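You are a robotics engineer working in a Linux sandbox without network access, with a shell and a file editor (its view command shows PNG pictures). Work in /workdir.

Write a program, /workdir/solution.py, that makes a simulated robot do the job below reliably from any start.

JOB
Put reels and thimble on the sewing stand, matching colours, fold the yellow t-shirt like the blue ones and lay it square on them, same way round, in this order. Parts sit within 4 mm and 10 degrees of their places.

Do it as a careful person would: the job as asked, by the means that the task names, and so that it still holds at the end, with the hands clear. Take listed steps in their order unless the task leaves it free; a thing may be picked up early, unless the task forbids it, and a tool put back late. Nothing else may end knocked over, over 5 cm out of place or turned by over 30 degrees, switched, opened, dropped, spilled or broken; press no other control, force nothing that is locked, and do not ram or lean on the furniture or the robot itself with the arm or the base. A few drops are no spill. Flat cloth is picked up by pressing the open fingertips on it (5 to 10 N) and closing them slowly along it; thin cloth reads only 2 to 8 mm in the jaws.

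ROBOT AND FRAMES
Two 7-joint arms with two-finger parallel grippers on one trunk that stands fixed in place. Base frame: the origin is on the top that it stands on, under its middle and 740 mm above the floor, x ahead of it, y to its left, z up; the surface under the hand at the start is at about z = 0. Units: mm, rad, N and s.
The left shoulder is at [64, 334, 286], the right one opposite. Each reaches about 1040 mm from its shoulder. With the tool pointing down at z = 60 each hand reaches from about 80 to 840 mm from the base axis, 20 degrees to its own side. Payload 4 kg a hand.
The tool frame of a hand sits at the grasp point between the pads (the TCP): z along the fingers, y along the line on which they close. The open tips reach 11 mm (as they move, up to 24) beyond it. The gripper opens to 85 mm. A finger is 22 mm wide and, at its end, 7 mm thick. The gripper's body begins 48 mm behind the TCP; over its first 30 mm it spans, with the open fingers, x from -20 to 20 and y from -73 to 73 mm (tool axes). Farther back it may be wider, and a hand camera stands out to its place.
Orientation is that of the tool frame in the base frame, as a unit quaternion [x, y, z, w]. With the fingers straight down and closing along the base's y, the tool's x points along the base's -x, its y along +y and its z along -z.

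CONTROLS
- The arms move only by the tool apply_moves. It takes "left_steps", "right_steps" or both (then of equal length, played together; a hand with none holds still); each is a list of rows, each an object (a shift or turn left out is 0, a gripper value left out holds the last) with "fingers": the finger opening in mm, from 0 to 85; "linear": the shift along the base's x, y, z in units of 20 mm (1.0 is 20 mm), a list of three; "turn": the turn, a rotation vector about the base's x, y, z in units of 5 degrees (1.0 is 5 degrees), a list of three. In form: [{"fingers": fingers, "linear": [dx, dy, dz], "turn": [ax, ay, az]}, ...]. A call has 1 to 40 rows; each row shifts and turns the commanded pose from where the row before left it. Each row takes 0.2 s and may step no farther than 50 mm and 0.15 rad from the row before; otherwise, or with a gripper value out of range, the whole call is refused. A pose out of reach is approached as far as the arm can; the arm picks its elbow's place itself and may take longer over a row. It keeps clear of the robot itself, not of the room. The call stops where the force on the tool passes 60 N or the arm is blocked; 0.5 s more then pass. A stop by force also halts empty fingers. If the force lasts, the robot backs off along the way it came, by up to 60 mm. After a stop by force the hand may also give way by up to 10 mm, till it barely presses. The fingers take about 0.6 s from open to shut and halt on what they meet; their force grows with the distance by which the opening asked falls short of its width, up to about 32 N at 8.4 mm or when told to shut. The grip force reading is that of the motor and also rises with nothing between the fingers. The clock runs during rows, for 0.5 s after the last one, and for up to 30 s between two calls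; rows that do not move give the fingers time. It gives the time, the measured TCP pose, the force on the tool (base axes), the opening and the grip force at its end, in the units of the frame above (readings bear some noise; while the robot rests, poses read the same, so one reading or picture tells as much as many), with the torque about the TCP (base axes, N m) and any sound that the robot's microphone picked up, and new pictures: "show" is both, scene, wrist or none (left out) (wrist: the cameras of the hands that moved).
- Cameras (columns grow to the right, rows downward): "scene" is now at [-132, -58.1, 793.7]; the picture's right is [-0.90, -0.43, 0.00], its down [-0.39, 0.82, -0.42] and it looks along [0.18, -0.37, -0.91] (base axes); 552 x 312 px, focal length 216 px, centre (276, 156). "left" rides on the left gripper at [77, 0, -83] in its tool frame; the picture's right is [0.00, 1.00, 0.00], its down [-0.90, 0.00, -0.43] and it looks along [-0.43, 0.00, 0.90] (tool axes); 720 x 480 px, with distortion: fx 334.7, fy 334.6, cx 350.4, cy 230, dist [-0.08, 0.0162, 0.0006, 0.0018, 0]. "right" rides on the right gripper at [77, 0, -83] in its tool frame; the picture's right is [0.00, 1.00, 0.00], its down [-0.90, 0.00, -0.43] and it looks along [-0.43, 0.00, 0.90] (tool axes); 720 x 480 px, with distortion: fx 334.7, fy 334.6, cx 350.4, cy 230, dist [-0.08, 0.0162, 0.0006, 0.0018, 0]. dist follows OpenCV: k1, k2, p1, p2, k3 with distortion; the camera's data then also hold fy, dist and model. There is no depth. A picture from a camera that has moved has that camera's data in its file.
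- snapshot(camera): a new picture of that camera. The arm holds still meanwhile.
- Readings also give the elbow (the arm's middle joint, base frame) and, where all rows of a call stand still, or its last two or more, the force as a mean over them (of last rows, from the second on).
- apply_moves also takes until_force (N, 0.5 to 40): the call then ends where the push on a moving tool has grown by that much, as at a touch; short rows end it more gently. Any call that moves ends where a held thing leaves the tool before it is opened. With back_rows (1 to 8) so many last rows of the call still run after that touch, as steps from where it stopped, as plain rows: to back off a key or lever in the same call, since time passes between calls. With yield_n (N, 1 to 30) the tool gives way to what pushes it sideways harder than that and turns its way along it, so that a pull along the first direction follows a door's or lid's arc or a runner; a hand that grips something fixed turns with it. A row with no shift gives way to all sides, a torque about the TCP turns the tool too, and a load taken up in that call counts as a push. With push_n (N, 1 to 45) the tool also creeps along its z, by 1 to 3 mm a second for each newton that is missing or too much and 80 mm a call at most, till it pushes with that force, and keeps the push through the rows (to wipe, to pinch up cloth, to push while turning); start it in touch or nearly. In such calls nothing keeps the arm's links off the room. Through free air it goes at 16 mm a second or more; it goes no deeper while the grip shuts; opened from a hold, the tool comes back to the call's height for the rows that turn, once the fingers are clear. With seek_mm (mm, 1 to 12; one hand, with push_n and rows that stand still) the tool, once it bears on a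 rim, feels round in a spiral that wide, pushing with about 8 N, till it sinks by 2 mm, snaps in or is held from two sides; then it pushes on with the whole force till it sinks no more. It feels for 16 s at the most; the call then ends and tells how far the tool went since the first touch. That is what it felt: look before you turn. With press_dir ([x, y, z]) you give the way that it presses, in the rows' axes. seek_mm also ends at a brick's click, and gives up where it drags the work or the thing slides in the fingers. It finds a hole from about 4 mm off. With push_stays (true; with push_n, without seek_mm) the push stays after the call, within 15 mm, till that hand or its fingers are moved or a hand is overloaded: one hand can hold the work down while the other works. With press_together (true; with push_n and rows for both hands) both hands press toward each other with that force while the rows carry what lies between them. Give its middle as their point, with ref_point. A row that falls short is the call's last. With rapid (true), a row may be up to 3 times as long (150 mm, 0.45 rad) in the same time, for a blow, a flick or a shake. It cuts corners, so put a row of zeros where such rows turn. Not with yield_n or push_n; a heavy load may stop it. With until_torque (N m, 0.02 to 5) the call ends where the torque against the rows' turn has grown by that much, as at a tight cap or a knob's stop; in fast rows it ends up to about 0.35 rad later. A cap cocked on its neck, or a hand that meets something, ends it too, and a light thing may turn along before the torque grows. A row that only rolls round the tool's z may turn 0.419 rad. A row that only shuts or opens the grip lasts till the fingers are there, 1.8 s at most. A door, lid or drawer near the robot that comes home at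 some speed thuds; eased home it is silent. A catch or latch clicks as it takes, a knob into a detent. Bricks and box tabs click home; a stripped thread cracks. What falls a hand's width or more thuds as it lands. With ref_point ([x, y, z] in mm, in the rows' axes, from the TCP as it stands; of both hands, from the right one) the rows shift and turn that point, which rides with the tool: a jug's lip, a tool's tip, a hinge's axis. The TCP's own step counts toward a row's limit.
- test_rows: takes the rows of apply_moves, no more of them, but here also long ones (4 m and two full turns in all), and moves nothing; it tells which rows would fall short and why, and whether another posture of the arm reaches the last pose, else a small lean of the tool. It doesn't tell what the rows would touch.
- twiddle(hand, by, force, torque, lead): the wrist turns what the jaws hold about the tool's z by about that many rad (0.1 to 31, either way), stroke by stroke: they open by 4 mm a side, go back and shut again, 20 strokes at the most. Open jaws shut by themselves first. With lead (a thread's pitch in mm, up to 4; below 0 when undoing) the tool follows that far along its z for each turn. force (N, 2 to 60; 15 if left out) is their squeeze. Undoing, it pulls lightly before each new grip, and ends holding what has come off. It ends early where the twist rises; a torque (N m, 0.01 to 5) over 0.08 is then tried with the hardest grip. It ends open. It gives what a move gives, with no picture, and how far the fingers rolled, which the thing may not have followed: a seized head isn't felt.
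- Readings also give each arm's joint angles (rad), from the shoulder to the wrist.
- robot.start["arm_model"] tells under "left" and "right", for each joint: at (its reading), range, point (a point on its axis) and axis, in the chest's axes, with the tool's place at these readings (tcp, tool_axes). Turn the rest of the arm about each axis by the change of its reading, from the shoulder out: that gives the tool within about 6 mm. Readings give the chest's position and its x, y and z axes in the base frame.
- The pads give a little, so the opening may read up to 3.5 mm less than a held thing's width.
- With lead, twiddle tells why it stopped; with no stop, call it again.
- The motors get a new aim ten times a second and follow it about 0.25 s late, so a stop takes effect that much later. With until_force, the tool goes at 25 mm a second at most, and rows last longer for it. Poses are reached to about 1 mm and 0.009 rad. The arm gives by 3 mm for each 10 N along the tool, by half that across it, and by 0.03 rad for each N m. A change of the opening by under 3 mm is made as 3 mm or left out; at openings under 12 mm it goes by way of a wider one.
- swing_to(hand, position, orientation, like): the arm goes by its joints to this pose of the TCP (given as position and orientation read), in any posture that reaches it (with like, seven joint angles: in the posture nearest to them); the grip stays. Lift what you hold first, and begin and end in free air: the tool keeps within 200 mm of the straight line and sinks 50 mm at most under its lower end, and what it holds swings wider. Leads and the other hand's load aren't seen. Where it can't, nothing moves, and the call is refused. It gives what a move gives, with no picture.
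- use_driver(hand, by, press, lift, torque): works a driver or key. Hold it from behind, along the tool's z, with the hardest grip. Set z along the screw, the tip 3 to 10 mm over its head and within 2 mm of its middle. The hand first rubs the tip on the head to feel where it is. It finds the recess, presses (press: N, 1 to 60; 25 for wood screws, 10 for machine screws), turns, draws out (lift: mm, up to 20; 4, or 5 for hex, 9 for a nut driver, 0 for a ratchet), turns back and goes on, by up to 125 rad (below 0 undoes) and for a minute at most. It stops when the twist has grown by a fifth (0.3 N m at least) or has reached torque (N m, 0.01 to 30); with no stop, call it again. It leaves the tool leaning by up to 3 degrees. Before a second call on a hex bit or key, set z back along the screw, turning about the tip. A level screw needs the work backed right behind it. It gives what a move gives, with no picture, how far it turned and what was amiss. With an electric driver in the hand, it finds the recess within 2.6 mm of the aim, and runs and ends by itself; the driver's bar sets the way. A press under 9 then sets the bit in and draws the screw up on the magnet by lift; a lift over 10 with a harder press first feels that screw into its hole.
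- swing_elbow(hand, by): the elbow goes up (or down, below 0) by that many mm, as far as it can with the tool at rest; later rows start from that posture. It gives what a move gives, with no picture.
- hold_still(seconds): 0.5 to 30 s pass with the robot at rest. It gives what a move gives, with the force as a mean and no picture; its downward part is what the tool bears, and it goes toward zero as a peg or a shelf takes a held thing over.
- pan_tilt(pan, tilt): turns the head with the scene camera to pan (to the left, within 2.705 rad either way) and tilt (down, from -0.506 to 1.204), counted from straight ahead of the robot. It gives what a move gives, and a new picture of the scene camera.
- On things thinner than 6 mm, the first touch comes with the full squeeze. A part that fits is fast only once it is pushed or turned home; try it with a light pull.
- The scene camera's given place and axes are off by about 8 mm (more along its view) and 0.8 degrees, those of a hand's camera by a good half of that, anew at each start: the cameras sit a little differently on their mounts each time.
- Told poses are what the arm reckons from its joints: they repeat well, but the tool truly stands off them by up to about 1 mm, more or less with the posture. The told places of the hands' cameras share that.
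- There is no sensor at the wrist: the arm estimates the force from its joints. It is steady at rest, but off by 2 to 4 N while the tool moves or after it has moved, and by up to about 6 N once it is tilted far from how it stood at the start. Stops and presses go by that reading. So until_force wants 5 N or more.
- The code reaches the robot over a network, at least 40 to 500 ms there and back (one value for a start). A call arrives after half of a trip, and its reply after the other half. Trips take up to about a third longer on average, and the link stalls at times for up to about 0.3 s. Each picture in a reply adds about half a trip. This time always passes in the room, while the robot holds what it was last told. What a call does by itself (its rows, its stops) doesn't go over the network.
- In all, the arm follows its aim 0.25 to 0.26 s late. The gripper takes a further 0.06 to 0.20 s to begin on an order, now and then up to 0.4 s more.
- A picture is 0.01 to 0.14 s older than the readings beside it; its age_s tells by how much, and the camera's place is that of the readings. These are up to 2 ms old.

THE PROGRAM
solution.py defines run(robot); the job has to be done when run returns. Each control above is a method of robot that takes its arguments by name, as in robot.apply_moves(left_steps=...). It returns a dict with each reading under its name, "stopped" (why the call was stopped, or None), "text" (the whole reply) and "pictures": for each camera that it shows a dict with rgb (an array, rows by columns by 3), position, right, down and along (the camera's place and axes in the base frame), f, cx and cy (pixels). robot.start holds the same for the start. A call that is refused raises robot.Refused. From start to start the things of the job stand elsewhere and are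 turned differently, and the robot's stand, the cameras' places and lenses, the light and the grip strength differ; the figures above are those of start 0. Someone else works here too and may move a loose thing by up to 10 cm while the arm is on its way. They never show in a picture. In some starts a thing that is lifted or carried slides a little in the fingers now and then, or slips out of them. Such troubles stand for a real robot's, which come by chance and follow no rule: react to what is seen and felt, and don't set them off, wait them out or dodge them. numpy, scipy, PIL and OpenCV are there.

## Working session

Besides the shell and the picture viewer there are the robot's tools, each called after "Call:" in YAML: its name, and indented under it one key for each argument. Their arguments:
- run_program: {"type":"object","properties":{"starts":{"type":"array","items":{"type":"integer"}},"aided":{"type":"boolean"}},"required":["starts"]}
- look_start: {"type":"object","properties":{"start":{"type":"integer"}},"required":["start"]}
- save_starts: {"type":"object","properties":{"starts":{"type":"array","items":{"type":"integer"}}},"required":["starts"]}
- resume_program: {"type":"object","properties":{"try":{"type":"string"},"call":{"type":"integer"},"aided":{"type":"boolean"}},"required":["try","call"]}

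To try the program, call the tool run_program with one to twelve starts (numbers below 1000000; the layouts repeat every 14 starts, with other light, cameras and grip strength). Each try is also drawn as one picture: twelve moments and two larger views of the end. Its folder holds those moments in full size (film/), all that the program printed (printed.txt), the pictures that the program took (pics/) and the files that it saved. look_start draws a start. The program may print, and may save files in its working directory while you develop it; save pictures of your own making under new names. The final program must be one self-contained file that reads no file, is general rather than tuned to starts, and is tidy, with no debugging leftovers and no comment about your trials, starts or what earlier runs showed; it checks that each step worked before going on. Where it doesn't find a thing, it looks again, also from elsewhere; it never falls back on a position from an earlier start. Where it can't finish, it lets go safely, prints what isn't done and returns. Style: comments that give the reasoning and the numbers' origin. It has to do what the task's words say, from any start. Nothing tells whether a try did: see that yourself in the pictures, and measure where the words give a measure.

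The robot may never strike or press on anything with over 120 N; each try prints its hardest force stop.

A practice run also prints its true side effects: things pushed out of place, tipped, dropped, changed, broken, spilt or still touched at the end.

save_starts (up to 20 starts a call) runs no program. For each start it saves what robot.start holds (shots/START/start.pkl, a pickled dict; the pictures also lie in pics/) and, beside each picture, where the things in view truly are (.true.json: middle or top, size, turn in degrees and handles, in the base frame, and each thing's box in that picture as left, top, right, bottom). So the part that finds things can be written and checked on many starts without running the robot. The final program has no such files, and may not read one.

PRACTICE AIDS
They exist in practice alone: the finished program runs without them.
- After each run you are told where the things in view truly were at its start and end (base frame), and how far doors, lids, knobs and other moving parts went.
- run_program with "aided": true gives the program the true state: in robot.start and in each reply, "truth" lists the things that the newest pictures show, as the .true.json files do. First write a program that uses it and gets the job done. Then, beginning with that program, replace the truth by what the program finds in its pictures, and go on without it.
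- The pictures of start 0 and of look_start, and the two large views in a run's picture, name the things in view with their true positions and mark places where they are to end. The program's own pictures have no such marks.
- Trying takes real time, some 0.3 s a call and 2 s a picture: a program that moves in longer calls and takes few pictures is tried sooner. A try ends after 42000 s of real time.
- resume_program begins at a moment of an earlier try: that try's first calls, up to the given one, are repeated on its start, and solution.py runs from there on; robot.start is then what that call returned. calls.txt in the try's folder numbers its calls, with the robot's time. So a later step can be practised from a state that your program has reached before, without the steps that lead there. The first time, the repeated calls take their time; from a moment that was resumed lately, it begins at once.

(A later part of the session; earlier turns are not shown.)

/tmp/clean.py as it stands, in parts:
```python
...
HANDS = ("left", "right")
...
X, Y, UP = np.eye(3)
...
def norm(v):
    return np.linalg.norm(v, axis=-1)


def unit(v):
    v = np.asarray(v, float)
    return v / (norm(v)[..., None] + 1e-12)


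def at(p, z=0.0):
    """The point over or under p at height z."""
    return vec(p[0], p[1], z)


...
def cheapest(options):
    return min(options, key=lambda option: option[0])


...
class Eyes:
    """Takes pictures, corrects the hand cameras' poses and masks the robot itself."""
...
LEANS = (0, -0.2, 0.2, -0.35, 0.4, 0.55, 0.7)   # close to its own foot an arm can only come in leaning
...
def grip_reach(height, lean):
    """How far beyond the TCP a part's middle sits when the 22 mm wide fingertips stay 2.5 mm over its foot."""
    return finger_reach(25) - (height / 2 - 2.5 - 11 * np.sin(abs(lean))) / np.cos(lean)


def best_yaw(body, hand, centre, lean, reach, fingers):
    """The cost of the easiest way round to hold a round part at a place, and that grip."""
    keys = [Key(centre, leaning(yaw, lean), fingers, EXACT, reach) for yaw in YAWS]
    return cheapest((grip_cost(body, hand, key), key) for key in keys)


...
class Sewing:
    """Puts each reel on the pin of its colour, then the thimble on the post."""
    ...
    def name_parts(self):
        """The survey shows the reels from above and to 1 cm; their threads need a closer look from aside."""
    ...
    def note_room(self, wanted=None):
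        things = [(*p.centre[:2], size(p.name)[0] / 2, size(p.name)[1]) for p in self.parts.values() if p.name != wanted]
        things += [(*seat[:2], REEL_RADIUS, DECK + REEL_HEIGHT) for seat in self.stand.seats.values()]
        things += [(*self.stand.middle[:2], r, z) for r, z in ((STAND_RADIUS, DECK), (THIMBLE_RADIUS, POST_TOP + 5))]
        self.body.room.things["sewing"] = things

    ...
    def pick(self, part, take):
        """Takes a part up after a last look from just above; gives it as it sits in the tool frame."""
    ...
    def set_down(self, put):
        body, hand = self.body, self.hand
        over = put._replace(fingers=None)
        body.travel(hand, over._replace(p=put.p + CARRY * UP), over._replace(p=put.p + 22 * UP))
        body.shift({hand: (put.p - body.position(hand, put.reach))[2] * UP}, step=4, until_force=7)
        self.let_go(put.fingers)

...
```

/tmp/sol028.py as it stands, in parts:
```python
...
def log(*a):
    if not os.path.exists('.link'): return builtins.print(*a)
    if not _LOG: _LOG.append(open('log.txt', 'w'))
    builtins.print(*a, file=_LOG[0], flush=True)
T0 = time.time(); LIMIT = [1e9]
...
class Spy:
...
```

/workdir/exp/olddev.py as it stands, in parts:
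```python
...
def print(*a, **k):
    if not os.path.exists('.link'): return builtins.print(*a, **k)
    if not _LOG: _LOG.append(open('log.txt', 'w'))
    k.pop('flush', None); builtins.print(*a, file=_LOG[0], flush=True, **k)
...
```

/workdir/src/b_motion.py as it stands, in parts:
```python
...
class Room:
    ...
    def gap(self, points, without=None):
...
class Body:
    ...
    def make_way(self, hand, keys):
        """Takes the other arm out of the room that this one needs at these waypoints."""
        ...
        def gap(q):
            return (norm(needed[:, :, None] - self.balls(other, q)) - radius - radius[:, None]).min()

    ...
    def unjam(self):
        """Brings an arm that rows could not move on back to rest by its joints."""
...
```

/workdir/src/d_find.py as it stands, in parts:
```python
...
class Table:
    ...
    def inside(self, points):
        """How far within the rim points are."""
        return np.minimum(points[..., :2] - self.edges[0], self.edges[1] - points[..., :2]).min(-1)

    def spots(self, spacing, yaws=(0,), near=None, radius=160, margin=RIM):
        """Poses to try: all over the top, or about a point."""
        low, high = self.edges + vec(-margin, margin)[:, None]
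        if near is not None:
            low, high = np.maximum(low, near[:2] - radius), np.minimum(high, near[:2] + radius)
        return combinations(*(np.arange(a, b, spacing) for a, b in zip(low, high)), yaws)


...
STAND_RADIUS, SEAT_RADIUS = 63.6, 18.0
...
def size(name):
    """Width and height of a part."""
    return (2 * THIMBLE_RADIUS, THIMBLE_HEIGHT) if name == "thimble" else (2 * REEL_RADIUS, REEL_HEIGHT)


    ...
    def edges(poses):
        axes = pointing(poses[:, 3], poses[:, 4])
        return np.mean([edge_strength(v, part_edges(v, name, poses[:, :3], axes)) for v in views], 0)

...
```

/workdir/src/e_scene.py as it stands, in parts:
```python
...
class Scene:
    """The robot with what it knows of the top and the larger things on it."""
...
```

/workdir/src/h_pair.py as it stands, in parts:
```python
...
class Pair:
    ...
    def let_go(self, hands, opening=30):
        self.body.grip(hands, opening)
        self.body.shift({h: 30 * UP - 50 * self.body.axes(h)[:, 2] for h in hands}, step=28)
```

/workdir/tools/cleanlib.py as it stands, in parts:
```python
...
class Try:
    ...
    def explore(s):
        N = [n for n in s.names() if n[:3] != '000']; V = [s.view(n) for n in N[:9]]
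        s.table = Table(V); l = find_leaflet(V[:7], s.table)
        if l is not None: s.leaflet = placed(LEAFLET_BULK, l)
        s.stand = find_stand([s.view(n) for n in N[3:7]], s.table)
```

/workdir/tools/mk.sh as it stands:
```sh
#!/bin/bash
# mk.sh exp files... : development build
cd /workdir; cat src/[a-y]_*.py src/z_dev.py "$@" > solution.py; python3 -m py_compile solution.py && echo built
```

```bash
cd /workdir && cat > exp/m1.py <<'E'

def run(robot):
    """sets three parts in awkward places, leaves their notes up to 10 cm off, and then does the sewing step"""
    LIMIT[0] = 1300; out = []
    rng = np.random.default_rng(int(robot.start['pictures']['scene']['rgb'].sum()) + SEED)
    _i = Eyes.__init__
    def init(s, *a): globals()['EYES'] = s; _i(s, *a)
    Eyes.__init__ = init
    _f = Sewing.fetch
    def fetch(s, name, v):
        log('   FETCH', name, v)
        try: r = _f(s, name, v); out.append(name[:2] + ('+' if r else '~')); return r
        except Trouble as e: out.append(name[:2] + '!' + str(e)[-22:] + ';'); raise
    Sewing.fetch = fetch
    try:
        sc = Scene(Spy(robot)); b = sc.body; sew = Sewing(sc, sc.explore()); tb = sc.table; sew.name_parts()
        names = ['thimble', 'white', str(rng.choice(['red', 'green', 'blue']))]
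        for name, kind in zip(names, rng.choice(KINDS, 3, replace=False)):
            if name not in sew.parts: continue
            part = sew.parts[name]; sew.note_room(name); w, hh = size(name)
            S = tb.spots(3); ins = tb.inside(S); gap = b.room.gap(S + 5 * UP) - w / 2
            feet = np.min([norm(S - at(a.shoulder)) for a in b.arm.values()], 0)
            ok = (gap > 5) & (ins > w / 2 - 19) & (feet > 120) & (norm(S - at(part.centre)) > 40)
            def near(T): T = np.array(T); return (norm(S[:, None, :2] - T[:, :2]) - T[:, 2]).min(1) - w / 2
            if kind == 'front': ok &= S[:, 0] > tb.edges[1, 0] + 15 - w / 2
            if kind == 'side': ok &= (ins < 6) & (S[:, 0] < tb.edges[1, 0] - 10) & (S[:, 0] > tb.edges[0, 0] + 10)
            if kind == 'shirt': ok &= (near(b.room.things['shirt']) < 16) & (near(b.room.things['shirt']) > 11)
            if kind == 'stand': ok &= norm(S - at(sew.stand.middle)) < STAND_RADIUS + w / 2 + 10
            if kind == 'reel': ok &= near([(*p.centre[:2], 14) for n, p in sew.parts.items() if n not in names]) < 10
            if kind == 'foot': ok &= feet < 150
            if kind == 'leaflet': ok &= near(b.room.things['leaflet']) < 25
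            if not ok.any(): continue
            spot = at(S[ok][norm(S[ok] - at(part.centre)).argmin()], hh / 2); plans = []
            for lean in LEANS:
                for hand in sorted(HANDS, key=lambda h: norm(b.arm[h].shoulder - spot)):
                    if not plans or cheapest(plans)[0] > 0.25 + 3 * lean ** 2:
                        c, take = best_yaw(b, hand, part.centre, lean, grip_reach(hh, lean), w + 22)
                        m, put = best_yaw(b, hand, spot, lean, take.reach, w + 12); plans.append((c + m + 3 * lean ** 2, hand, take, put))
            c, sew.hand, take, put = cheapest(plans); log('   SETUP', name, kind, spot, c); out.append(f'{name}>{kind}')
            try:
                b.make_way(sew.hand, [take, put]); sew.pick(part, take); sew.set_down(put)
                sew.parts[name] = part._replace(centre=spot); OLD[name] = spot + min(90, norm(part.centre - spot)) * unit(part.centre - spot)
            except Trouble as e:
                out.append('(setup ' + str(e) + ')'); b.unjam(); sew.let_go(50)
        for name, p in OLD.items(): sew.parts[name] = sew.parts[name]._replace(centre=p)
        log('   BEGIN'); out.append('|'); out.append(sew.run())
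    except TimeUp: out.append('TimeUp')
    except Exception: out.append(traceback.format_exc()[-500:])
    finally: print(round(SPY.t), round(time.time() - T0), *out)
OLD = {}; SEED = 0; KINDS = ['front', 'front', 'side', 'shirt', 'stand', 'reel', 'foot', 'leaflet']
E
tools/mk.sh exp/m1.py; grep -n "def gap" -A16 src/b_motion.py
```

```text
built
98:    def gap(self, points, without=None):
99-        posts = np.array(self.fixed + [c for name, group in self.things.items() if name != without for c in group], float)
100-        out = norm(points[..., None, :2] - posts[:, :2]) - posts[:, 2]
101-        over = points[..., None, 2] - posts[:, 3]
102-        gap = np.hypot(np.maximum(out, 0), np.maximum(over, 0)) + np.minimum(np.maximum(out, over), 0)
103-        # Some 60 cm over the top, a rail stands 3 cm out of the wall; so the walls count as leaning in.
104-        walls = np.minimum(points[..., :2] - self.low, self.high - points[..., :2]) - np.maximum(points[..., 2:] - 300, 0) / 9
105-        return np.minimum(np.minimum(gap.min(-1), walls.min(-1)), norm(points - on_mast(points[..., 2:])) - 28)
106-
107-
108-class Body:
109-    """The robot's newest readings, and moves through waypoints for one hand or both."""
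110-
111-    CLEARANCE = 14.0
112-    # Kept from each joint's ends, because the robot places the elbow a little
113-    # differently from this model.  The upper arm stays off the vertical, the
114-    # elbow off the stretched arm, and the wrist bends one way only.
--
358:        def gap(q):
359-            return (norm(needed[:, :, None] - self.balls(other, q)) - radius - radius[:, None]).min()
360-
361-        if gap(None) < 110:
362-            rests = [self.rest(other, a, *place) for a in (-0.3, 0.1, 0.5, 0.9) for place in ((300, 450), (450, 380))]
363-            costs = [cost + max(130 - gap(q), 0) / 100 + 0.01 * norm(q - self.joints(other))
364-                     for q, cost in (self.posture(other, rest, other=self.balls(hand)) for rest in rests)]
365-            self.travel(other, rests[np.argmin(costs)])
366-
367-    def unjam(self):
368-        """Brings an arm that rows could not move on back to rest by its joints."""
369-        while self.jammed:
370-            hand = self.jammed.pop()
371-            rest = self.rest(hand)
372-            for _ in range(3):
373-                away = 26 * UP + sum(20 * unit(at(self.position(hand) - p))
374-                                     for p in (self.arm[hand].shoulder, self.position(OTHER[hand])))
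```

Call:
run_program:
  starts: [0,1,2,3,4,5,6,7,8,9,10,11]
  aided: true

```text
start 0: the program ran to its end; ended at 464 s after 171 calls; force stops 0; side effects: none; picture: runs/036_start0/film.png
truly, at the start (base frame, mm): sewing stand middle [76.0, -673.0, 31.0], turned 161.0 degrees; green thread reel middle [327.0, -705.0, 19.0], turned -4.0 degrees; blue thread reel middle [381.0, -575.0, 19.0], turned -59.0 degrees; red thread reel middle [173.0, -440.0, 19.0], turned -121.0 degrees; white thread reel middle [402.0, -435.0, 19.0], turned -100.0 degrees; brass thimble middle [328.0, -450.0, 12.0], turned 49.0 degrees; yellow t-shirt middle [204.0, -246.0, 33.0], its own corners (two of the hem, then the upper outer ends) [[182.0, -308.0, 2.0], [208.0, -286.0, 1.0], [206.0, -171.0, 1.0], [208.0, -329.0, 1.0]], the middle of its top edge [159.0, -279.0, 30.0], 21% lying open; leaflet middle [-140.0, -614.0, 133.0], turned 87.0 degrees; folded blue t-shirt middle [307.0, 64.0, 31.0], turned 69.0 degrees; folded blue t-shirt middle [312.0, 67.0, 10.0], turned 66.0 degrees
truly, at the end (base frame, mm): sewing stand middle [84.0, -671.0, 31.0], turned 158.0 degrees; green thread reel middle [45.0, -688.0, 35.0], turned -56.0 degrees; blue thread reel middle [101.0, -709.0, 35.0], turned -113.0 degrees; red thread reel middle [123.0, -654.0, 35.0], turned -110.0 degrees; white thread reel middle [68.0, -631.0, 35.0], turned -180.0 degrees; brass thimble middle [85.0, -671.0, 56.0], turned -64.0 degrees; yellow t-shirt middle [204.0, -246.0, 33.0], its own corners (two of the hem, then the upper outer ends) [[182.0, -308.0, 2.0], [208.0, -286.0, 1.0], [206.0, -171.0, 1.0], [208.0, -329.0, 1.0]], the middle of its top edge [159.0, -279.0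, 30.0], 21% lying open; leaflet middle [-140.0, -614.0, 133.0], turned 87.0 degrees; folded blue t-shirt middle [307.0, 64.0, 31.0], turned 69.0 degrees
464 600 thimble>front white>stand blue>front | re+ gr!rt is not where it was; gr+ bl!rt is not where it was; bl+ wh!rt is not where it was; wh!part is not to be seen; wh+ th!rt is not where it was; th+ []

start 1: the program ran to its end; ended at 330 s after 143 calls; force stops 0; side effects: none; picture: runs/036_start1/film.png
truly, at the start (base frame, mm): sewing stand middle [282.0, -581.0, 31.0], turned -64.0 degrees; green thread reel middle [447.0, -422.0, 19.0], turned 62.0 degrees; blue thread reel middle [315.0, -786.0, 19.0], turned 93.0 degrees; red thread reel middle [443.0, -778.0, 19.0], turned 87.0 degrees; white thread reel middle [356.0, -716.0, 19.0], turned -21.0 degrees; brass thimble middle [478.0, -621.0, 12.0], turned 67.0 degrees; yellow t-shirt middle [345.0, -308.0, 33.0], its own corners (two of the hem, then the upper outer ends) [[338.0, -374.0, 2.0], [358.0, -347.0, 1.0], [329.0, -235.0, 1.0], [368.0, -388.0, 1.0]], the middle of its top edge [308.0, -351.0, 30.0], 21% lying open; folded blue t-shirt middle [317.0, 47.0, 31.0], turned 82.0 degrees; leaflet middle [-80.0, -657.0, 133.0], turned 88.0 degrees; folded blue t-shirt middle [319.0, 61.0, 10.0], turned 80.0 degrees
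truly, at the end (base frame, mm): sewing stand middle [363.0, -544.0, 31.0], turned -68.0 degrees; green thread reel middle [403.0, -560.0, 35.0], turned 61.0 degrees; blue thread reel middle [380.0, -504.0, 35.0], turned 69.0 degrees; red thread reel middle [323.0, -528.0, 35.0], turned 68.0 degrees; white thread reel middle [347.0, -583.0, 35.0], turned -22.0 degrees; brass thimble middle [363.0, -543.0, 56.0], turned 68.0 degrees; yellow t-shirt middle [345.0, -308.0, 33.0], its own corners (two of the hem, then the upper outer ends) [[338.0, -374.0, 2.0], [358.0, -347.0, 1.0], [329.0, -235.0, 1.0], [368.0, -388.0, 1.0]], the middle of its top edge [308.0, -351.0, 30.0], 21% lying open; folded blue t-shirt middle [317.0, 47.0, 31.0], turned 82.0 degrees; folded blue t-shirt middle [319.0, 61.0, 10.0], turned 80.0 degrees
330 415 thimble>leaflet white>side red>stand | re!rt is not where it was; re+ gr+ bl+ wh!rt is not where it was; wh+ th!rt is not where it was; th+ []

start 2: the program ran to its end; ended at 514 s after 203 calls; force stops 0; side effects: none; picture: runs/036_start2/film.png
truly, at the start (base frame, mm): sewing stand middle [153.0, -624.0, 31.0], turned 89.0 degrees; green thread reel middle [256.0, -412.0, 19.0], turned -67.0 degrees; blue thread reel middle [310.0, -438.0, 19.0], turned -79.0 degrees; red thread reel middle [265.0, -666.0, 19.0], turned 176.0 degrees; white thread reel middle [407.0, -468.0, 19.0], turned -24.0 degrees; brass thimble middle [314.0, -604.0, 12.0], turned 59.0 degrees; yellow t-shirt middle [270.0, -225.0, 33.0], its own corners (two of the hem, then the upper outer ends) [[281.0, -291.0, 2.0], [293.0, -260.0, 1.0], [236.0, -159.0, 1.0], [314.0, -296.0, 1.0]], the middle of its top edge [246.0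, -276.0, 30.0], 21% lying open; leaflet middle [-61.0, -624.0, 133.0], turned 98.0 degrees; folded blue t-shirt middle [282.0, 69.0, 31.0], turned 105.0 degrees; folded blue t-shirt middle [279.0, 71.0, 10.0], turned 102.0 degrees
truly, at the end (base frame, mm): sewing stand middle [153.0, -624.0, 31.0], turned 89.0 degrees; green thread reel middle [123.0, -593.0, 35.0], turned -112.0 degrees; blue thread reel middle [122.0, -654.0, 35.0], turned -158.0 degrees; red thread reel middle [182.0, -655.0, 35.0], turned -180.0 degrees; white thread reel middle [185.0, -595.0, 35.0], turned -92.0 degrees; brass thimble middle [81.0, -656.0, 12.0], turned 126.0 degrees; yellow t-shirt middle [270.0, -225.0, 33.0], its own corners (two of the hem, then the upper outer ends) [[281.0, -291.0, 2.0], [293.0, -260.0, 1.0], [236.0, -159.0, 1.0], [314.0, -296.0, 1.0]], the middle of its top edge [246.0, -276.0, 30.0], 21% lying open; leaflet middle [-61.0, -624.0, 133.0], turned 98.0 degrees; folded blue t-shirt middle [282.0, 69.0, 31.0], turned 105.0 degrees; folded blue t-shirt middle [279.0, 71.0, 10.0], turned 102.0 degrees
514 623 thimble>leaflet white>front blue>side | re+ gr+ bl!rt is not where it was; bl!s now the measured one; bl+ wh!rt is not where it was; wh+ th!rt is not where it was; th!rt is not where it was; th!rt is not where it was; th!rt is not where it was; th!rt is not where it was; th!rt is not where it was; th!rt is not where it was; ['thimble']

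start 3: the program ran to its end; ended at 337 s after 139 calls; force stops 0; side effects: none; picture: runs/036_start3/film.png
truly, at the start (base frame, mm): sewing stand middle [186.0, -593.0, 31.0], turned 161.0 degrees; green thread reel middle [411.0, -551.0, 19.0], turned -38.0 degrees; blue thread reel middle [420.0, -492.0, 19.0], turned -7.0 degrees; red thread reel middle [402.0, -640.0, 19.0], turned 117.0 degrees; white thread reel middle [457.0, -701.0, 19.0], turned -160.0 degrees; brass thimble middle [238.0, -359.0, 12.0], turned 71.0 degrees; yellow t-shirt middle [249.0, -243.0, 33.0], its own corners (two of the hem, then the upper outer ends) [[267.0, -307.0, 2.0], [275.0, -275.0, 1.0], [208.0, -181.0, 1.0], [300.0, -309.0, 1.0]], the middle of its top edge [230.0, -296.0, 30.0], 21% lying open; leaflet middle [-73.0, -654.0, 133.0], turned 88.0 degrees; folded blue t-shirt middle [231.0, -18.0, 31.0], turned 84.0 degrees; folded blue t-shirt middle [234.0, -4.0, 10.0], turned 81.0 degrees
truly, at the end (base frame, mm): sewing stand middle [186.0, -594.0, 31.0], turned 158.0 degrees; green thread reel middle [147.0, -610.0, 35.0], turned -60.0 degrees; blue thread reel middle [203.0, -633.0, 35.0], turned -48.0 degrees; red thread reel middle [225.0, -578.0, 35.0], turned 108.0 degrees; white thread reel middle [170.0, -554.0, 35.0], turned 179.0 degrees; brass thimble middle [186.0, -594.0, 56.0], turned -40.0 degrees; yellow t-shirt middle [249.0, -243.0, 33.0], its own corners (two of the hem, then the upper outer ends) [[267.0, -307.0, 2.0], [275.0, -275.0, 1.0], [208.0, -181.0, 1.0], [300.0, -309.0, 1.0]], the middle of its top edge [230.0, -296.0, 30.0], 21% lying open; leaflet middle [-73.0, -654.0, 133.0], turned 88.0 degrees
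337 451 thimble>front white>shirt green>leaflet | re+ gr!rt is not where it was; gr+ bl+ wh!rt is not where it was; wh+ th!rt is not where it was; th+ []

start 4: the program ran to its end; ended at 280 s after 125 calls; force stops 0; side effects: none; picture: runs/036_start4/film.png
truly, at the start (base frame, mm): sewing stand middle [262.0, -586.0, 31.0], turned 39.0 degrees; green thread reel middle [428.0, -780.0, 19.0], turned -75.0 degrees; blue thread reel middle [462.0, -573.0, 19.0], turned -153.0 degrees; red thread reel middle [416.0, -446.0, 19.0], turned -2.0 degrees; white thread reel middle [402.0, -691.0, 19.0], turned 153.0 degrees; brass thimble middle [469.0, -623.0, 12.0], turned -167.0 degrees; yellow t-shirt middle [242.0, -334.0, 33.0], its own corners (two of the hem, then the upper outer ends) [[264.0, -397.0, 2.0], [270.0, -364.0, 1.0], [197.0, -275.0, 1.0], [297.0, -397.0, 1.0]], the middle of its top edge [227.0, -388.0, 30.0], 21% lying open; folded blue t-shirt middle [256.0, -22.0, 31.0], turned 75.0 degrees; folded blue t-shirt middle [260.0, -13.0, 10.0], turned 73.0 degrees
truly, at the end (base frame, mm): sewing stand middle [262.0, -586.0, 31.0], turned 39.0 degrees; green thread reel middle [266.0, -544.0, 35.0], turned -67.0 degrees; blue thread reel middle [220.0, -581.0, 35.0], turned -175.0 degrees; red thread reel middle [257.0, -628.0, 35.0], turned -43.0 degrees; white thread reel middle [305.0, -590.0, 35.0], turned 158.0 degrees; brass thimble middle [261.0, -586.0, 56.0], turned -166.0 degrees; yellow t-shirt middle [242.0, -334.0, 33.0], its own corners (two of the hem, then the upper outer ends) [[264.0, -397.0, 2.0], [270.0, -364.0, 1.0], [197.0, -275.0, 1.0], [297.0, -397.0, 1.0]], the middle of its top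 edge [227.0, -388.0, 30.0], 21% lying open; leaflet middle [-39.0, -626.0, 133.0], turned 82.0 degrees; folded blue t-shirt middle [256.0, -22.0, 31.0], turned 75.0 degrees
280 360 thimble>leaflet white>front green>shirt | re+ gr!rt is not where it was; gr+ bl+ wh!rt is not where it was; wh+ th!rt is not where it was; th+ []

start 5: the program ran to its end; ended at 512 s after 177 calls; force stops 0; side effects: none; picture: runs/036_start5/film.png
truly, at the start (base frame, mm): sewing stand middle [53.0, -158.0, 31.0], turned -50.0 degrees; green thread reel middle [209.0, -147.0, 19.0], turned -60.0 degrees; blue thread reel middle [330.0, -48.0, 19.0], turned 27.0 degrees; red thread reel middle [212.0, -241.0, 19.0], turned -175.0 degrees; white thread reel middle [293.0, -303.0, 19.0], turned 9.0 degrees; brass thimble middle [144.0, -7.0, 12.0], turned 124.0 degrees; yellow t-shirt middle [219.0, 161.0, 33.0], its own corners (two of the hem, then the upper outer ends) [[214.0, 95.0, 2.0], [233.0, 122.0, 1.0], [202.0, 234.0, 1.0], [245.0, 82.0, 1.0]], the middle of its top edge [183.0, 117.0, 30.0], 21% lying open
truly, at the end (base frame, mm): sewing stand middle [-22.0, -176.0, 31.0], turned -51.0 degrees; green thread reel middle [20.0, -180.0, 35.0], turned -126.0 degrees; blue thread reel middle [-17.0, -133.0, 35.0], turned -24.0 degrees; red thread reel middle [-65.0, -171.0, 35.0], turned -157.0 degrees; white thread reel middle [-27.0, -218.0, 35.0], turned -47.0 degrees; brass thimble middle [-22.0, -176.0, 56.0], turned 57.0 degrees; yellow t-shirt middle [219.0, 161.0, 33.0], its own corners (two of the hem, then the upper outer ends) [[214.0, 95.0, 2.0], [233.0, 122.0, 1.0], [202.0, 234.0, 1.0], [245.0, 82.0, 1.0]], the middle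 of its top edge [183.0, 117.0, 30.0], 21% lying open; leaflet middle [-222.0, -188.0, 133.0], turned 84.0 degrees
512 573 thimble>stand white>front green>shirt | re!nd is not where it was; re+ gr!rt is not where it was; gr+ bl+ wh!rt is not where it was; wh+ th!rt is not where it was; th+ []

start 6: the program ran to its end; ended at 319 s after 137 calls; force stops 0; side effects: none; picture: runs/036_start6/film.png
truly, at the start (base frame, mm): sewing stand middle [286.0, -639.0, 31.0], turned -7.0 degrees; green thread reel middle [304.0, -800.0, 19.0], turned 168.0 degrees; blue thread reel middle [405.0, -803.0, 19.0], turned 98.0 degrees; red thread reel middle [409.0, -597.0, 19.0], turned 83.0 degrees; white thread reel middle [456.0, -529.0, 19.0], turned -166.0 degrees; brass thimble middle [423.0, -656.0, 12.0], turned 15.0 degrees; yellow t-shirt middle [310.0, -330.0, 33.0], its own corners (two of the hem, then the upper outer ends) [[323.0, -395.0, 2.0], [333.0, -363.0, 1.0], [273.0, -265.0, 1.0], [356.0, -399.0, 1.0]], the middle of its top edge [287.0, -381.0, 30.0], 21% lying open; leaflet middle [-24.0, -612.0, 133.0], turned 81.0 degrees; folded blue t-shirt middle [247.0, 104.0, 31.0], turned 57.0 degrees; folded blue t-shirt middle [255.0, 106.0, 10.0], turned 55.0 degrees
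truly, at the end (base frame, mm): sewing stand middle [286.0, -639.0, 31.0], turned -8.0 degrees; green thread reel middle [321.0, -613.0, 35.0], turned -146.0 degrees; blue thread reel middle [261.0, -605.0, 35.0], turned 98.0 degrees; red thread reel middle [252.0, -666.0, 35.0], turned 47.0 degrees; white thread reel middle [314.0, -674.0, 35.0], turned 171.0 degrees; brass thimble middle [286.0, -639.0, 56.0], turned -5.0 degrees; yellow t-shirt middle [310.0, -330.0, 33.0], its own corners (two of the hem, then the upper outer ends) [[323.0, -395.0, 2.0], [333.0, -363.0, 1.0], [273.0, -265.0, 1.0], [356.0, -399.0, 1.0]], the middle of its top edge [287.0, -382.0, 30.0], 21% lying open; leaflet middle [-24.0, -612.0, 133.0], turned 81.0 degrees; folded blue t-shirt middle [247.0, 104.0, 31.0], turned 57.0 degrees; folded blue t-shirt middle [255.0, 106.0, 10.0], turned 55.0 degrees
319 408 thimble>front white>stand blue>shirt | re!rt is not where it was; re+ gr+ bl!rt is not where it was; bl+ wh!rt is not where it was; wh+ th!rt is not where it was; th+ []

start 7: the program ran to its end; ended at 351 s after 145 calls; force stops 0; side effects: none; picture: runs/036_start7/film.png
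truly, at the start (base frame, mm): sewing stand middle [204.0, 707.0, 31.0], turned 178.0 degrees; green thread reel middle [201.0, 473.0, 19.0], turned -126.0 degrees; blue thread reel middle [68.0, 632.0, 19.0], turned -85.0 degrees; red thread reel middle [151.0, 578.0, 19.0], turned -63.0 degrees; white thread reel middle [90.0, 708.0, 19.0], turned -43.0 degrees; brass thimble middle [-30.0, 475.0, 12.0], turned 154.0 degrees; yellow t-shirt middle [145.0, 168.0, 33.0], its own corners (two of the hem, then the upper outer ends) [[158.0, 233.0, 2.0], [136.0, 208.0, 1.0], [154.0, 93.0, 1.0], [129.0, 249.0, 1.0]], the middle of its top edge [185.0, 207.0, 30.0], 21% lying open; folded blue t-shirt middle [242.0, -75.0, 31.0], turned -76.0 degrees; folded blue t-shirt middle [244.0, -77.0, 10.0], turned -79.0 degrees
truly, at the end (base frame, mm): sewing stand middle [204.0, 708.0, 31.0], turned 179.0 degrees; green thread reel middle [174.0, 678.0, 35.0], turned -103.0 degrees; blue thread reel middle [234.0, 678.0, 35.0], turned -79.0 degrees; red thread reel middle [235.0, 738.0, 35.0], turned -84.0 degrees; white thread reel middle [174.0, 739.0, 35.0], turned -22.0 degrees; brass thimble middle [205.0, 708.0, 56.0], turned 63.0 degrees; yellow t-shirt middle [145.0, 168.0, 33.0], its own corners (two of the hem, then the upper outer ends) [[158.0, 233.0, 2.0], [136.0, 208.0, 1.0], [154.0, 93.0, 1.0], [129.0, 249.0, 1.0]], the middle of its top edge [185.0, 207.0, 30.0], 21% lying open; leaflet middle [467.0, 591.0, 133.0], turned -96.0 degrees
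351 441 thimble>leaflet (setup there is no free way for the right hand) white>shirt blue>side | re+ gr+ bl!rt is not where it was; bl+ wh!rt is not where it was; wh+ th+ []

start 8: the program ran to its end; ended at 401 s after 162 calls; force stops 0; side effects: none; picture: runs/036_start8/film.png
truly, at the start (base frame, mm): sewing stand middle [43.0, -689.0, 31.0], turned 105.0 degrees; green thread reel middle [279.0, -743.0, 19.0], turned -140.0 degrees; blue thread reel middle [247.0, -568.0, 19.0], turned 169.0 degrees; red thread reel middle [344.0, -604.0, 19.0], turned 172.0 degrees; white thread reel middle [298.0, -667.0, 19.0], turned -40.0 degrees; brass thimble middle [391.0, -542.0, 12.0], turned -123.0 degrees; yellow t-shirt middle [231.0, -303.0, 33.0], its own corners (two of the hem, then the upper outer ends) [[247.0, -367.0, 2.0], [256.0, -335.0, 1.0], [191.0, -240.0, 1.0], [280.0, -370.0, 1.0]], the middle of its top edge [211.0, -356.0, 30.0], 21% lying open; folded blue t-shirt middle [221.0, 66.0, 31.0], turned 76.0 degrees; folded blue t-shirt middle [225.0, 75.0, 10.0], turned 73.0 degrees
truly, at the end (base frame, mm): sewing stand middle [44.0, -691.0, 31.0], turned 104.0 degrees; green thread reel middle [8.0, -669.0, 35.0], turned -168.0 degrees; blue thread reel middle [22.0, -728.0, 35.0], turned -140.0 degrees; red thread reel middle [81.0, -712.0, 35.0], turned 112.0 degrees; white thread reel middle [66.0, -653.0, 35.0], turned 91.0 degrees; brass thimble middle [44.0, -691.0, 56.0], turned 169.0 degrees; yellow t-shirt middle [231.0, -303.0, 33.0], its own corners (two of the hem, then the upper outer ends) [[247.0, -367.0, 2.0], [256.0, -335.0, 1.0], [191.0, -240.0, 1.0], [280.0, -370.0, 1.0]], the middle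 of its top edge [211.0, -356.0, 30.0], 21% lying open; leaflet middle [-184.0, -598.0, 133.0], turned 88.0 degrees; folded blue t-shirt middle [221.0, 66.0, 31.0], turned 76.0 degrees; folded blue t-shirt middle [225.0, 75.0, 10.0], turned 73.0 degrees
401 527 thimble>shirt white>foot blue>reel | re+ gr!rt is not where it was; gr+ bl!rt is not where it was; bl!s now the measured one; bl+ wh!rt is not where it was; wh+ th!rt is not where it was; th+ []

start 9: the program ran to its end; ended at 302 s after 127 calls; force stops 0; side effects: none; picture: runs/036_start9/film.png
truly, at the start (base frame, mm): sewing stand middle [121.0, -562.0, 31.0], turned 94.0 degrees; green thread reel middle [297.0, -531.0, 19.0], turned 175.0 degrees; blue thread reel middle [355.0, -482.0, 19.0], turned 116.0 degrees; red thread reel middle [406.0, -682.0, 19.0], turned 169.0 degrees; white thread reel middle [397.0, -800.0, 19.0], turned 21.0 degrees; brass thimble middle [485.0, -548.0, 12.0], turned -42.0 degrees; yellow t-shirt middle [354.0, -326.0, 33.0], its own corners (two of the hem, then the upper outer ends) [[364.0, -392.0, 2.0], [376.0, -361.0, 1.0], [321.0, -260.0, 1.0], [397.0, -398.0, 1.0]], the middle of its top edge [329.0, -377.0, 31.0], 21% lying open; leaflet middle [-82.0, -668.0, 133.0], turned 90.0 degrees; folded blue t-shirt middle [330.0, -2.0, 31.0], turned 69.0 degrees; folded blue t-shirt middle [336.0, 1.0, 10.0], turned 66.0 degrees
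truly, at the end (base frame, mm): sewing stand middle [121.0, -562.0, 31.0], turned 94.0 degrees; green thread reel middle [89.0, -535.0, 35.0], turned 130.0 degrees; blue thread reel middle [94.0, -596.0, 35.0], turned 66.0 degrees; red thread reel middle [155.0, -591.0, 35.0], turned 144.0 degrees; white thread reel middle [150.0, -530.0, 35.0], turned -1.0 degrees; brass thimble middle [122.0, -563.0, 56.0], turned -89.0 degrees; yellow t-shirt middle [354.0, -326.0, 33.0], its own corners (two of the hem, then the upper outer ends) [[364.0, -392.0, 2.0], [376.0, -361.0, 1.0], [321.0, -260.0, 1.0], [397.0, -398.0, 1.0]], the middle of its top edge [329.0, -377.0, 31.0], 21% lying open; leaflet middle [-82.0, -668.0, 133.0], turned 90.0 degrees; folded blue t-shirt middle [330.0, -2.0, 31.0], turned 69.0 degrees; folded blue t-shirt middle [336.0, 1.0, 10.0], turned 66.0 degrees
302 360 thimble>front white>leaflet red>front | re!rt is not where it was; re+ gr+ bl+ wh!rt is not where it was; wh+ th!rt is not where it was; th+ []

start 10: the program ran to its end; ended at 683 s after 260 calls; force stops 0; side effects: none; picture: runs/036_start10/film.png
truly, at the start (base frame, mm): sewing stand middle [0.0, -161.0, 31.0], turned -16.0 degrees; green thread reel middle [281.0, -194.0, 19.0], turned -172.0 degrees; blue thread reel middle [221.0, -69.0, 19.0], turned -158.0 degrees; red thread reel middle [326.0, -99.0, 19.0], turned 149.0 degrees; white thread reel middle [200.0, -220.0, 19.0], turned 93.0 degrees; yellow t-shirt middle [201.0, 144.0, 33.0], its own corners (two of the hem, then the upper outer ends) [[221.0, 81.0, 2.0], [228.0, 114.0, 1.0], [157.0, 205.0, 1.0], [254.0, 81.0, 1.0]], the middle of its top edge [184.0, 90.0, 30.0],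 21% lying open
truly, at the end (base frame, mm): sewing stand middle [-1.0, -157.0, 31.0], turned -17.0 degrees; green thread reel middle [284.0, -193.0, 19.0], turned -172.0 degrees; blue thread reel middle [-22.0, -119.0, 35.0], turned 180.0 degrees; red thread reel middle [-39.0, -177.0, 35.0], turned 169.0 degrees; white thread reel middle [19.0, -196.0, 35.0], turned 103.0 degrees; brass thimble middle [-2.0, -157.0, 56.0], turned -112.0 degrees; yellow t-shirt middle [201.0, 144.0, 33.0], its own corners (two of the hem, then the upper outer ends) [[221.0, 81.0, 2.0], [228.0, 114.0, 1.0], [157.0, 205.0, 1.0], [254.0, 81.0, 1.0]], the middle of its top edge [184.0, 90.0, 30.0], 21% lying open; leaflet middle [-229.0, -164.0, 133.0], turned 94.0 degrees
683 708 thimble>front white>reel red>front | re!rt is not where it was; re+ gr!hing on their way down; gr!hing on their way down; gr!hing on their way down; gr!hing on their way down; gr!hing on their way down; gr!hing on their way down; gr!hing on their way down; bl+ wh!rt is not where it was; wh!its picture is cut off; wh+ th!rt is not where it was; th+ ['green']

start 11: the program ran to its end; ended at 431 s after 165 calls; force stops 0; side effects: none; picture: runs/036_start11/film.png
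truly, at the start (base frame, mm): sewing stand middle [48.0, -580.0, 31.0], turned 123.0 degrees; green thread reel middle [203.0, -631.0, 19.0], turned 12.0 degrees; blue thread reel middle [342.0, -648.0, 19.0], turned -122.0 degrees; red thread reel middle [292.0, -544.0, 19.0], turned 81.0 degrees; white thread reel middle [325.0, -398.0, 19.0], turned 80.0 degrees; brass thimble middle [268.0, -712.0, 12.0], turned -122.0 degrees; yellow t-shirt middle [142.0, -153.0, 33.0], its own corners (two of the hem, then the upper outer ends) [[130.0, -218.0, 2.0], [151.0, -193.0, 1.0], [133.0, -79.0, 1.0], [158.0, -234.0, 1.0]], the middle of its top edge [102.0, -192.0, 31.0], 20% lying open; leaflet middle [-221.0, -606.0, 133.0], turned 89.0 degrees; folded blue t-shirt middle [200.0, 92.0, 31.0], turned 95.0 degrees
truly, at the end (base frame, mm): sewing stand middle [48.0, -580.0, 31.0], turned 123.0 degrees; green thread reel middle [6.0, -571.0, 35.0], turned -33.0 degrees; blue thread reel middle [39.0, -621.0, 35.0], turned -166.0 degrees; red thread reel middle [90.0, -589.0, 35.0], turned 36.0 degrees; white thread reel middle [57.0, -538.0, 35.0], turned 147.0 degrees; brass thimble middle [48.0, -581.0, 56.0], turned -151.0 degrees; yellow t-shirt middle [142.0, -153.0, 33.0], its own corners (two of the hem, then the upper outer ends) [[130.0, -218.0, 2.0], [151.0, -193.0, 1.0], [133.0, -79.0, 1.0], [158.0, -234.0, 1.0]], the middle of its top edge [102.0, -192.0, 31.0], 20% lying open; leaflet middle [-221.0, -606.0, 133.0], turned 89.0 degrees; folded blue t-shirt middle [200.0, 92.0, 31.0], turned 95.0 degrees; folded blue t-shirt middle [198.0, 98.0, 10.0], turned 92.0 degrees
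431 509 thimble>front (setup the thimble part is not where it was) white>stand green>leaflet (setup the fingers met something on their way down) | re+ gr!hing on their way down; gr!hing on their way down; gr!hing on their way down; gr!hing on their way down; gr!hing on their way down; gr+ bl+ wh!rt is not where it was; wh+ th!rt is not where it was; th+ []
```

```bash
cd /workdir; for s in 2 11; do echo "== $s"; grep -E "SETUP|FETCH|TROUBLE| pick .*TOUCH|BEGIN" runs/036_start$s/log.txt | cut -c1-170 | head -40; done; grep -A16 "FETCH thimble 3" runs/036_start2/log.txt | cut -c1-170; grep -B3 -A8 "SETUP green" runs/036_start11/log.txt | cut -c1-170; grep -A25 "FETCH white 2" runs/036_start0/log.txt | grep -E "pic|TROU" | tr '\n' ' '
```

```text
== 2
   SETUP thimble leaflet [  81.5 -656.5   11.5] 0.6304521894703985
   SETUP white front [ 519.5 -470.5   19. ] 8.808226667665782e-05
   SETUP blue side [ 309.5 -866.5   19. ] 0.16186150573119595
   BEGIN
   FETCH red 1
   FETCH green 1
   FETCH blue 1
   TROUBLE the blue part is not where it was
   FETCH blue 2
   TROUBLE stopped in row 25 (right hand): the arm was blocked (upper arm on something outside); the commanded pose is now the measured one
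   FETCH blue 3
   FETCH white 1
   TROUBLE the white part is not where it was
   FETCH white 2
   FETCH thimble 1
   TROUBLE the thimble part is not where it was
   FETCH thimble 2
   TROUBLE the thimble part is not where it was
   FETCH thimble 3
   TROUBLE the thimble part is not where it was
   FETCH thimble 4
   TROUBLE the thimble part is not where it was
   FETCH thimble 5
   TROUBLE the thimble part is not where it was
   FETCH thimble 6
   TROUBLE the thimble part is not where it was
   FETCH thimble 7
   TROUBLE the thimble part is not where it was
== 11
   SETUP thimble front [ 379.5 -711.5   11.5] 0.00018378141594105346
   SETUP white stand [ 115.5 -525.5   19. ] 1.0561827787895657
   SETUP green leaflet [ -76.5 -639.5   19. ] 0.289886472119267
#29 pick 10 t76 +2.4 r2 r:[203,-631,44] w50.8 F[-0.5,-1.5,2.8] q[-0.9,0.6,0.3,2.2,-0.4,0.4,-0.0] stopped in row 8 (right hand): TOUCH 
   BEGIN
   FETCH red 1
   FETCH green 1
#46 pick 9 t111 +2.4 r2 r:[203,-632,44] w50.8 F[-1.0,-1.2,2.5] q[-0.9,0.6,0.3,2.0,-0.3,0.7,0.2] stopped in row 8 (right hand): TOUCH 
   TROUBLE the fingers met something on their way down
   FETCH green 2
#55 pick 9 t139 +2.4 r2 r:[203,-632,44] w51.2 F[-1.5,0.9,2.3] q[-1.1,0.6,0.0,2.0,-0.0,0.7,0.0] stopped in row 8 (right hand): TOUCH 
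   TROUBLE the fingers met something on their way down
   FETCH green 3
#64 pick 10 t166 +2.5 r2 r:[204,-632,44] w50.0 F[-1.5,0.6,6.1] q[-1.1,0.6,0.1,2.0,-0.1,0.7,0.0] stopped in row 9 (right hand): TOUCH 
   TROUBLE the fingers met something on their way down
   FETCH green 4
#73 pick 9 t194 +2.4 r2 r:[204,-631,43] w50.5 F[-0.4,-2.5,5.4] q[-1.1,0.6,0.1,2.0,-0.1,0.7,0.0] stopped in row 8 (right hand): TOUCH 
   TROUBLE the fingers met something on their way down
   FETCH green 5
#82 pick 9 t221 +2.4 r2 r:[204,-631,43] w50.5 F[-1.3,-0.1,1.2] q[-1.1,0.6,0.0,2.0,-0.0,0.7,0.0] stopped in row 8 (right hand): TOUCH 
   TROUBLE the fingers met something on their way down
   FETCH green 6
   FETCH blue 1
   FETCH white 1
   TROUBLE the white part is not where it was
   FETCH white 2
   FETCH thimble 1
   TROUBLE the thimble part is not where it was
   FETCH thimble 2
   FETCH thimble 3
#153 look_from 7 t392 +2.4 r2 r:[123,-692,181] w85.2 F[-1.1,-0.2,-1.1] q[-1.5,0.3,-0.1,1.9,0.1,0.9,0.5]  ['hardest press of base, trunk or arm so far: 84 N', 'stops so fa
#153 pic v059_right_look_from
#154 look_from 8 t395 +2.7 r2 r:[100,-682,186] w85.2 F[1.1,-1.1,-1.9] q[-1.2,0.3,0.2,2.0,0.1,0.9,-0.4]  ['hardest press of base, trunk or arm so far: 84 N', 'stops so far
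#155 look_from 7 t397 +2.0 r2 r:[80,-672,189] w85.2 F[0.3,-2.8,-0.3] q[-1.1,0.3,0.4,2.0,0.1,0.9,-1.3]  ['hardest press of base, trunk or arm so far: 84 N', 'stops so far:
#155 pic v060_right_look_from
#156 look_from 3 t400 +2.9 r3 r:[92,-645,120] w85.2 F[0.9,-0.8,-3.7] q[-1.0,0.3,0.3,2.3,0.3,0.4,-1.4]  ['hardest press of base, trunk or arm so far: 84 N', 'stops so far:
#156 pic v061_right_look_from
#157 look_from 12 t406 +6.2 r4 r:[87,-650,108] w42.0 F[-1.1,-2.0,0.3] q[-1.5,0.3,-0.2,2.3,0.5,0.5,0.0]  ['hardest press of base, trunk or arm so far: 84 N', 'stops so far
#158 look_from 11 t409 +2.9 r3 r:[84,-654,73] w41.6 F[-1.1,-1.4,0.3] q[-1.6,0.5,-0.4,2.3,0.8,0.6,0.9]  ['hardest press of base, trunk or arm so far: 84 N', 'stops so far:
#158 pic v062_right_look_from
#159 let_go 2 t410 +1.3 r1 r:[84,-654,73] w46.8 F[-1.0,-1.5,0.1] q[-1.6,0.5,-0.4,2.3,0.8,0.6,0.9]  ['hardest press of base, trunk or arm so far: 84 N', 'stops so far: 1']
#160 let_go 3 t411 +1.2 r1 r:[85,-655,140] w46.8 F[-0.7,-2.1,-0.7] q[-1.8,0.3,-0.5,2.2,0.6,0.7,1.2]  ['hardest press of base, trunk or arm so far: 84 N', 'stops so far: 1
   TROUBLE the thimble part is not where it was
#161 look_from 5 t413 +1.8 r2 r:[152,-634,171] w85.2 F[-0.7,-3.1,-1.0] q[-2.1,0.3,-0.7,2.1,-0.0,0.8,1.4]  ['hardest press of base, trunk or arm so far: 84 N', 'stops so f
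#161 pic v063_right_look_from
   FETCH thimble 4
#23 set_down 6 t61 +2.0 r2 r:[114,-529,28] w27.5 F[0.8,-2.0,4.2] q[-1.9,0.7,-0.2,2.4,-0.2,0.4,2.7]  
#24 let_go 2 t63 +1.8 r1 r:[114,-529,28] w40.8 F[0.7,-2.2,4.2] q[-1.9,0.7,-0.2,2.4,-0.2,0.4,2.7]  
#25 let_go 5 t65 +1.7 r1 r:[113,-528,140] w40.8 F[-0.3,-2.5,1.4] q[-1.9,0.3,-0.3,2.3,-0.2,0.9,2.6]  
   SETUP green leaflet [ -76.5 -639.5   19. ] 0.289886472119267
#26 look_from 11 t69 +4.7 r3 r:[-2,-725,149] w50.8 F[-1.8,-2.4,1.8] q[-1.7,0.5,0.2,1.8,-0.2,1.1,1.4]  
#27 look_from 10 t72 +2.7 r3 r:[202,-629,71] w50.5 F[-0.1,-0.7,2.2] q[-0.8,0.5,0.4,2.2,-0.4,0.5,-0.1]  
#27 pic v014_right_look_from
#28 pick 1 t73 +1.3 r1 r:[202,-630,71] w50.8 F[0.0,-2.1,1.2] q[-0.8,0.5,0.4,2.2,-0.4,0.5,-0.1]  
#29 pick 10 t76 +2.4 r2 r:[203,-631,44] w50.8 F[-0.5,-1.5,2.8] q[-0.9,0.6,0.3,2.2,-0.4,0.4,-0.0] stopped in row 8 (right hand): TOUCH 
#30 let_go 2 t77 +1.6 r2 r:[203,-630,44] w50.0 F[-0.5,-1.4,2.9] q[-0.9,0.6,0.3,2.2,-0.4,0.4,-0.0]  
#31 let_go 4 t80 +2.3 r2 r:[202,-630,139] w49.5 F[-0.8,-0.9,0.4] q[-0.7,0.3,0.5,2.1,-0.2,0.7,-0.2]  
   BEGIN
#105 pic v035_right_look_from #107 pic v036_right_look_from #108 pic v037_right_survey #108 pic v038_left_survey #109 pic v039_right_survey #109 pic v040_left_survey #110 pic v041_right_look_from #112 pic v042_right_look_from #113 pic v043_right_look_from #115 pic v044_right_look_from #116 pic v045_right_look_from 
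```

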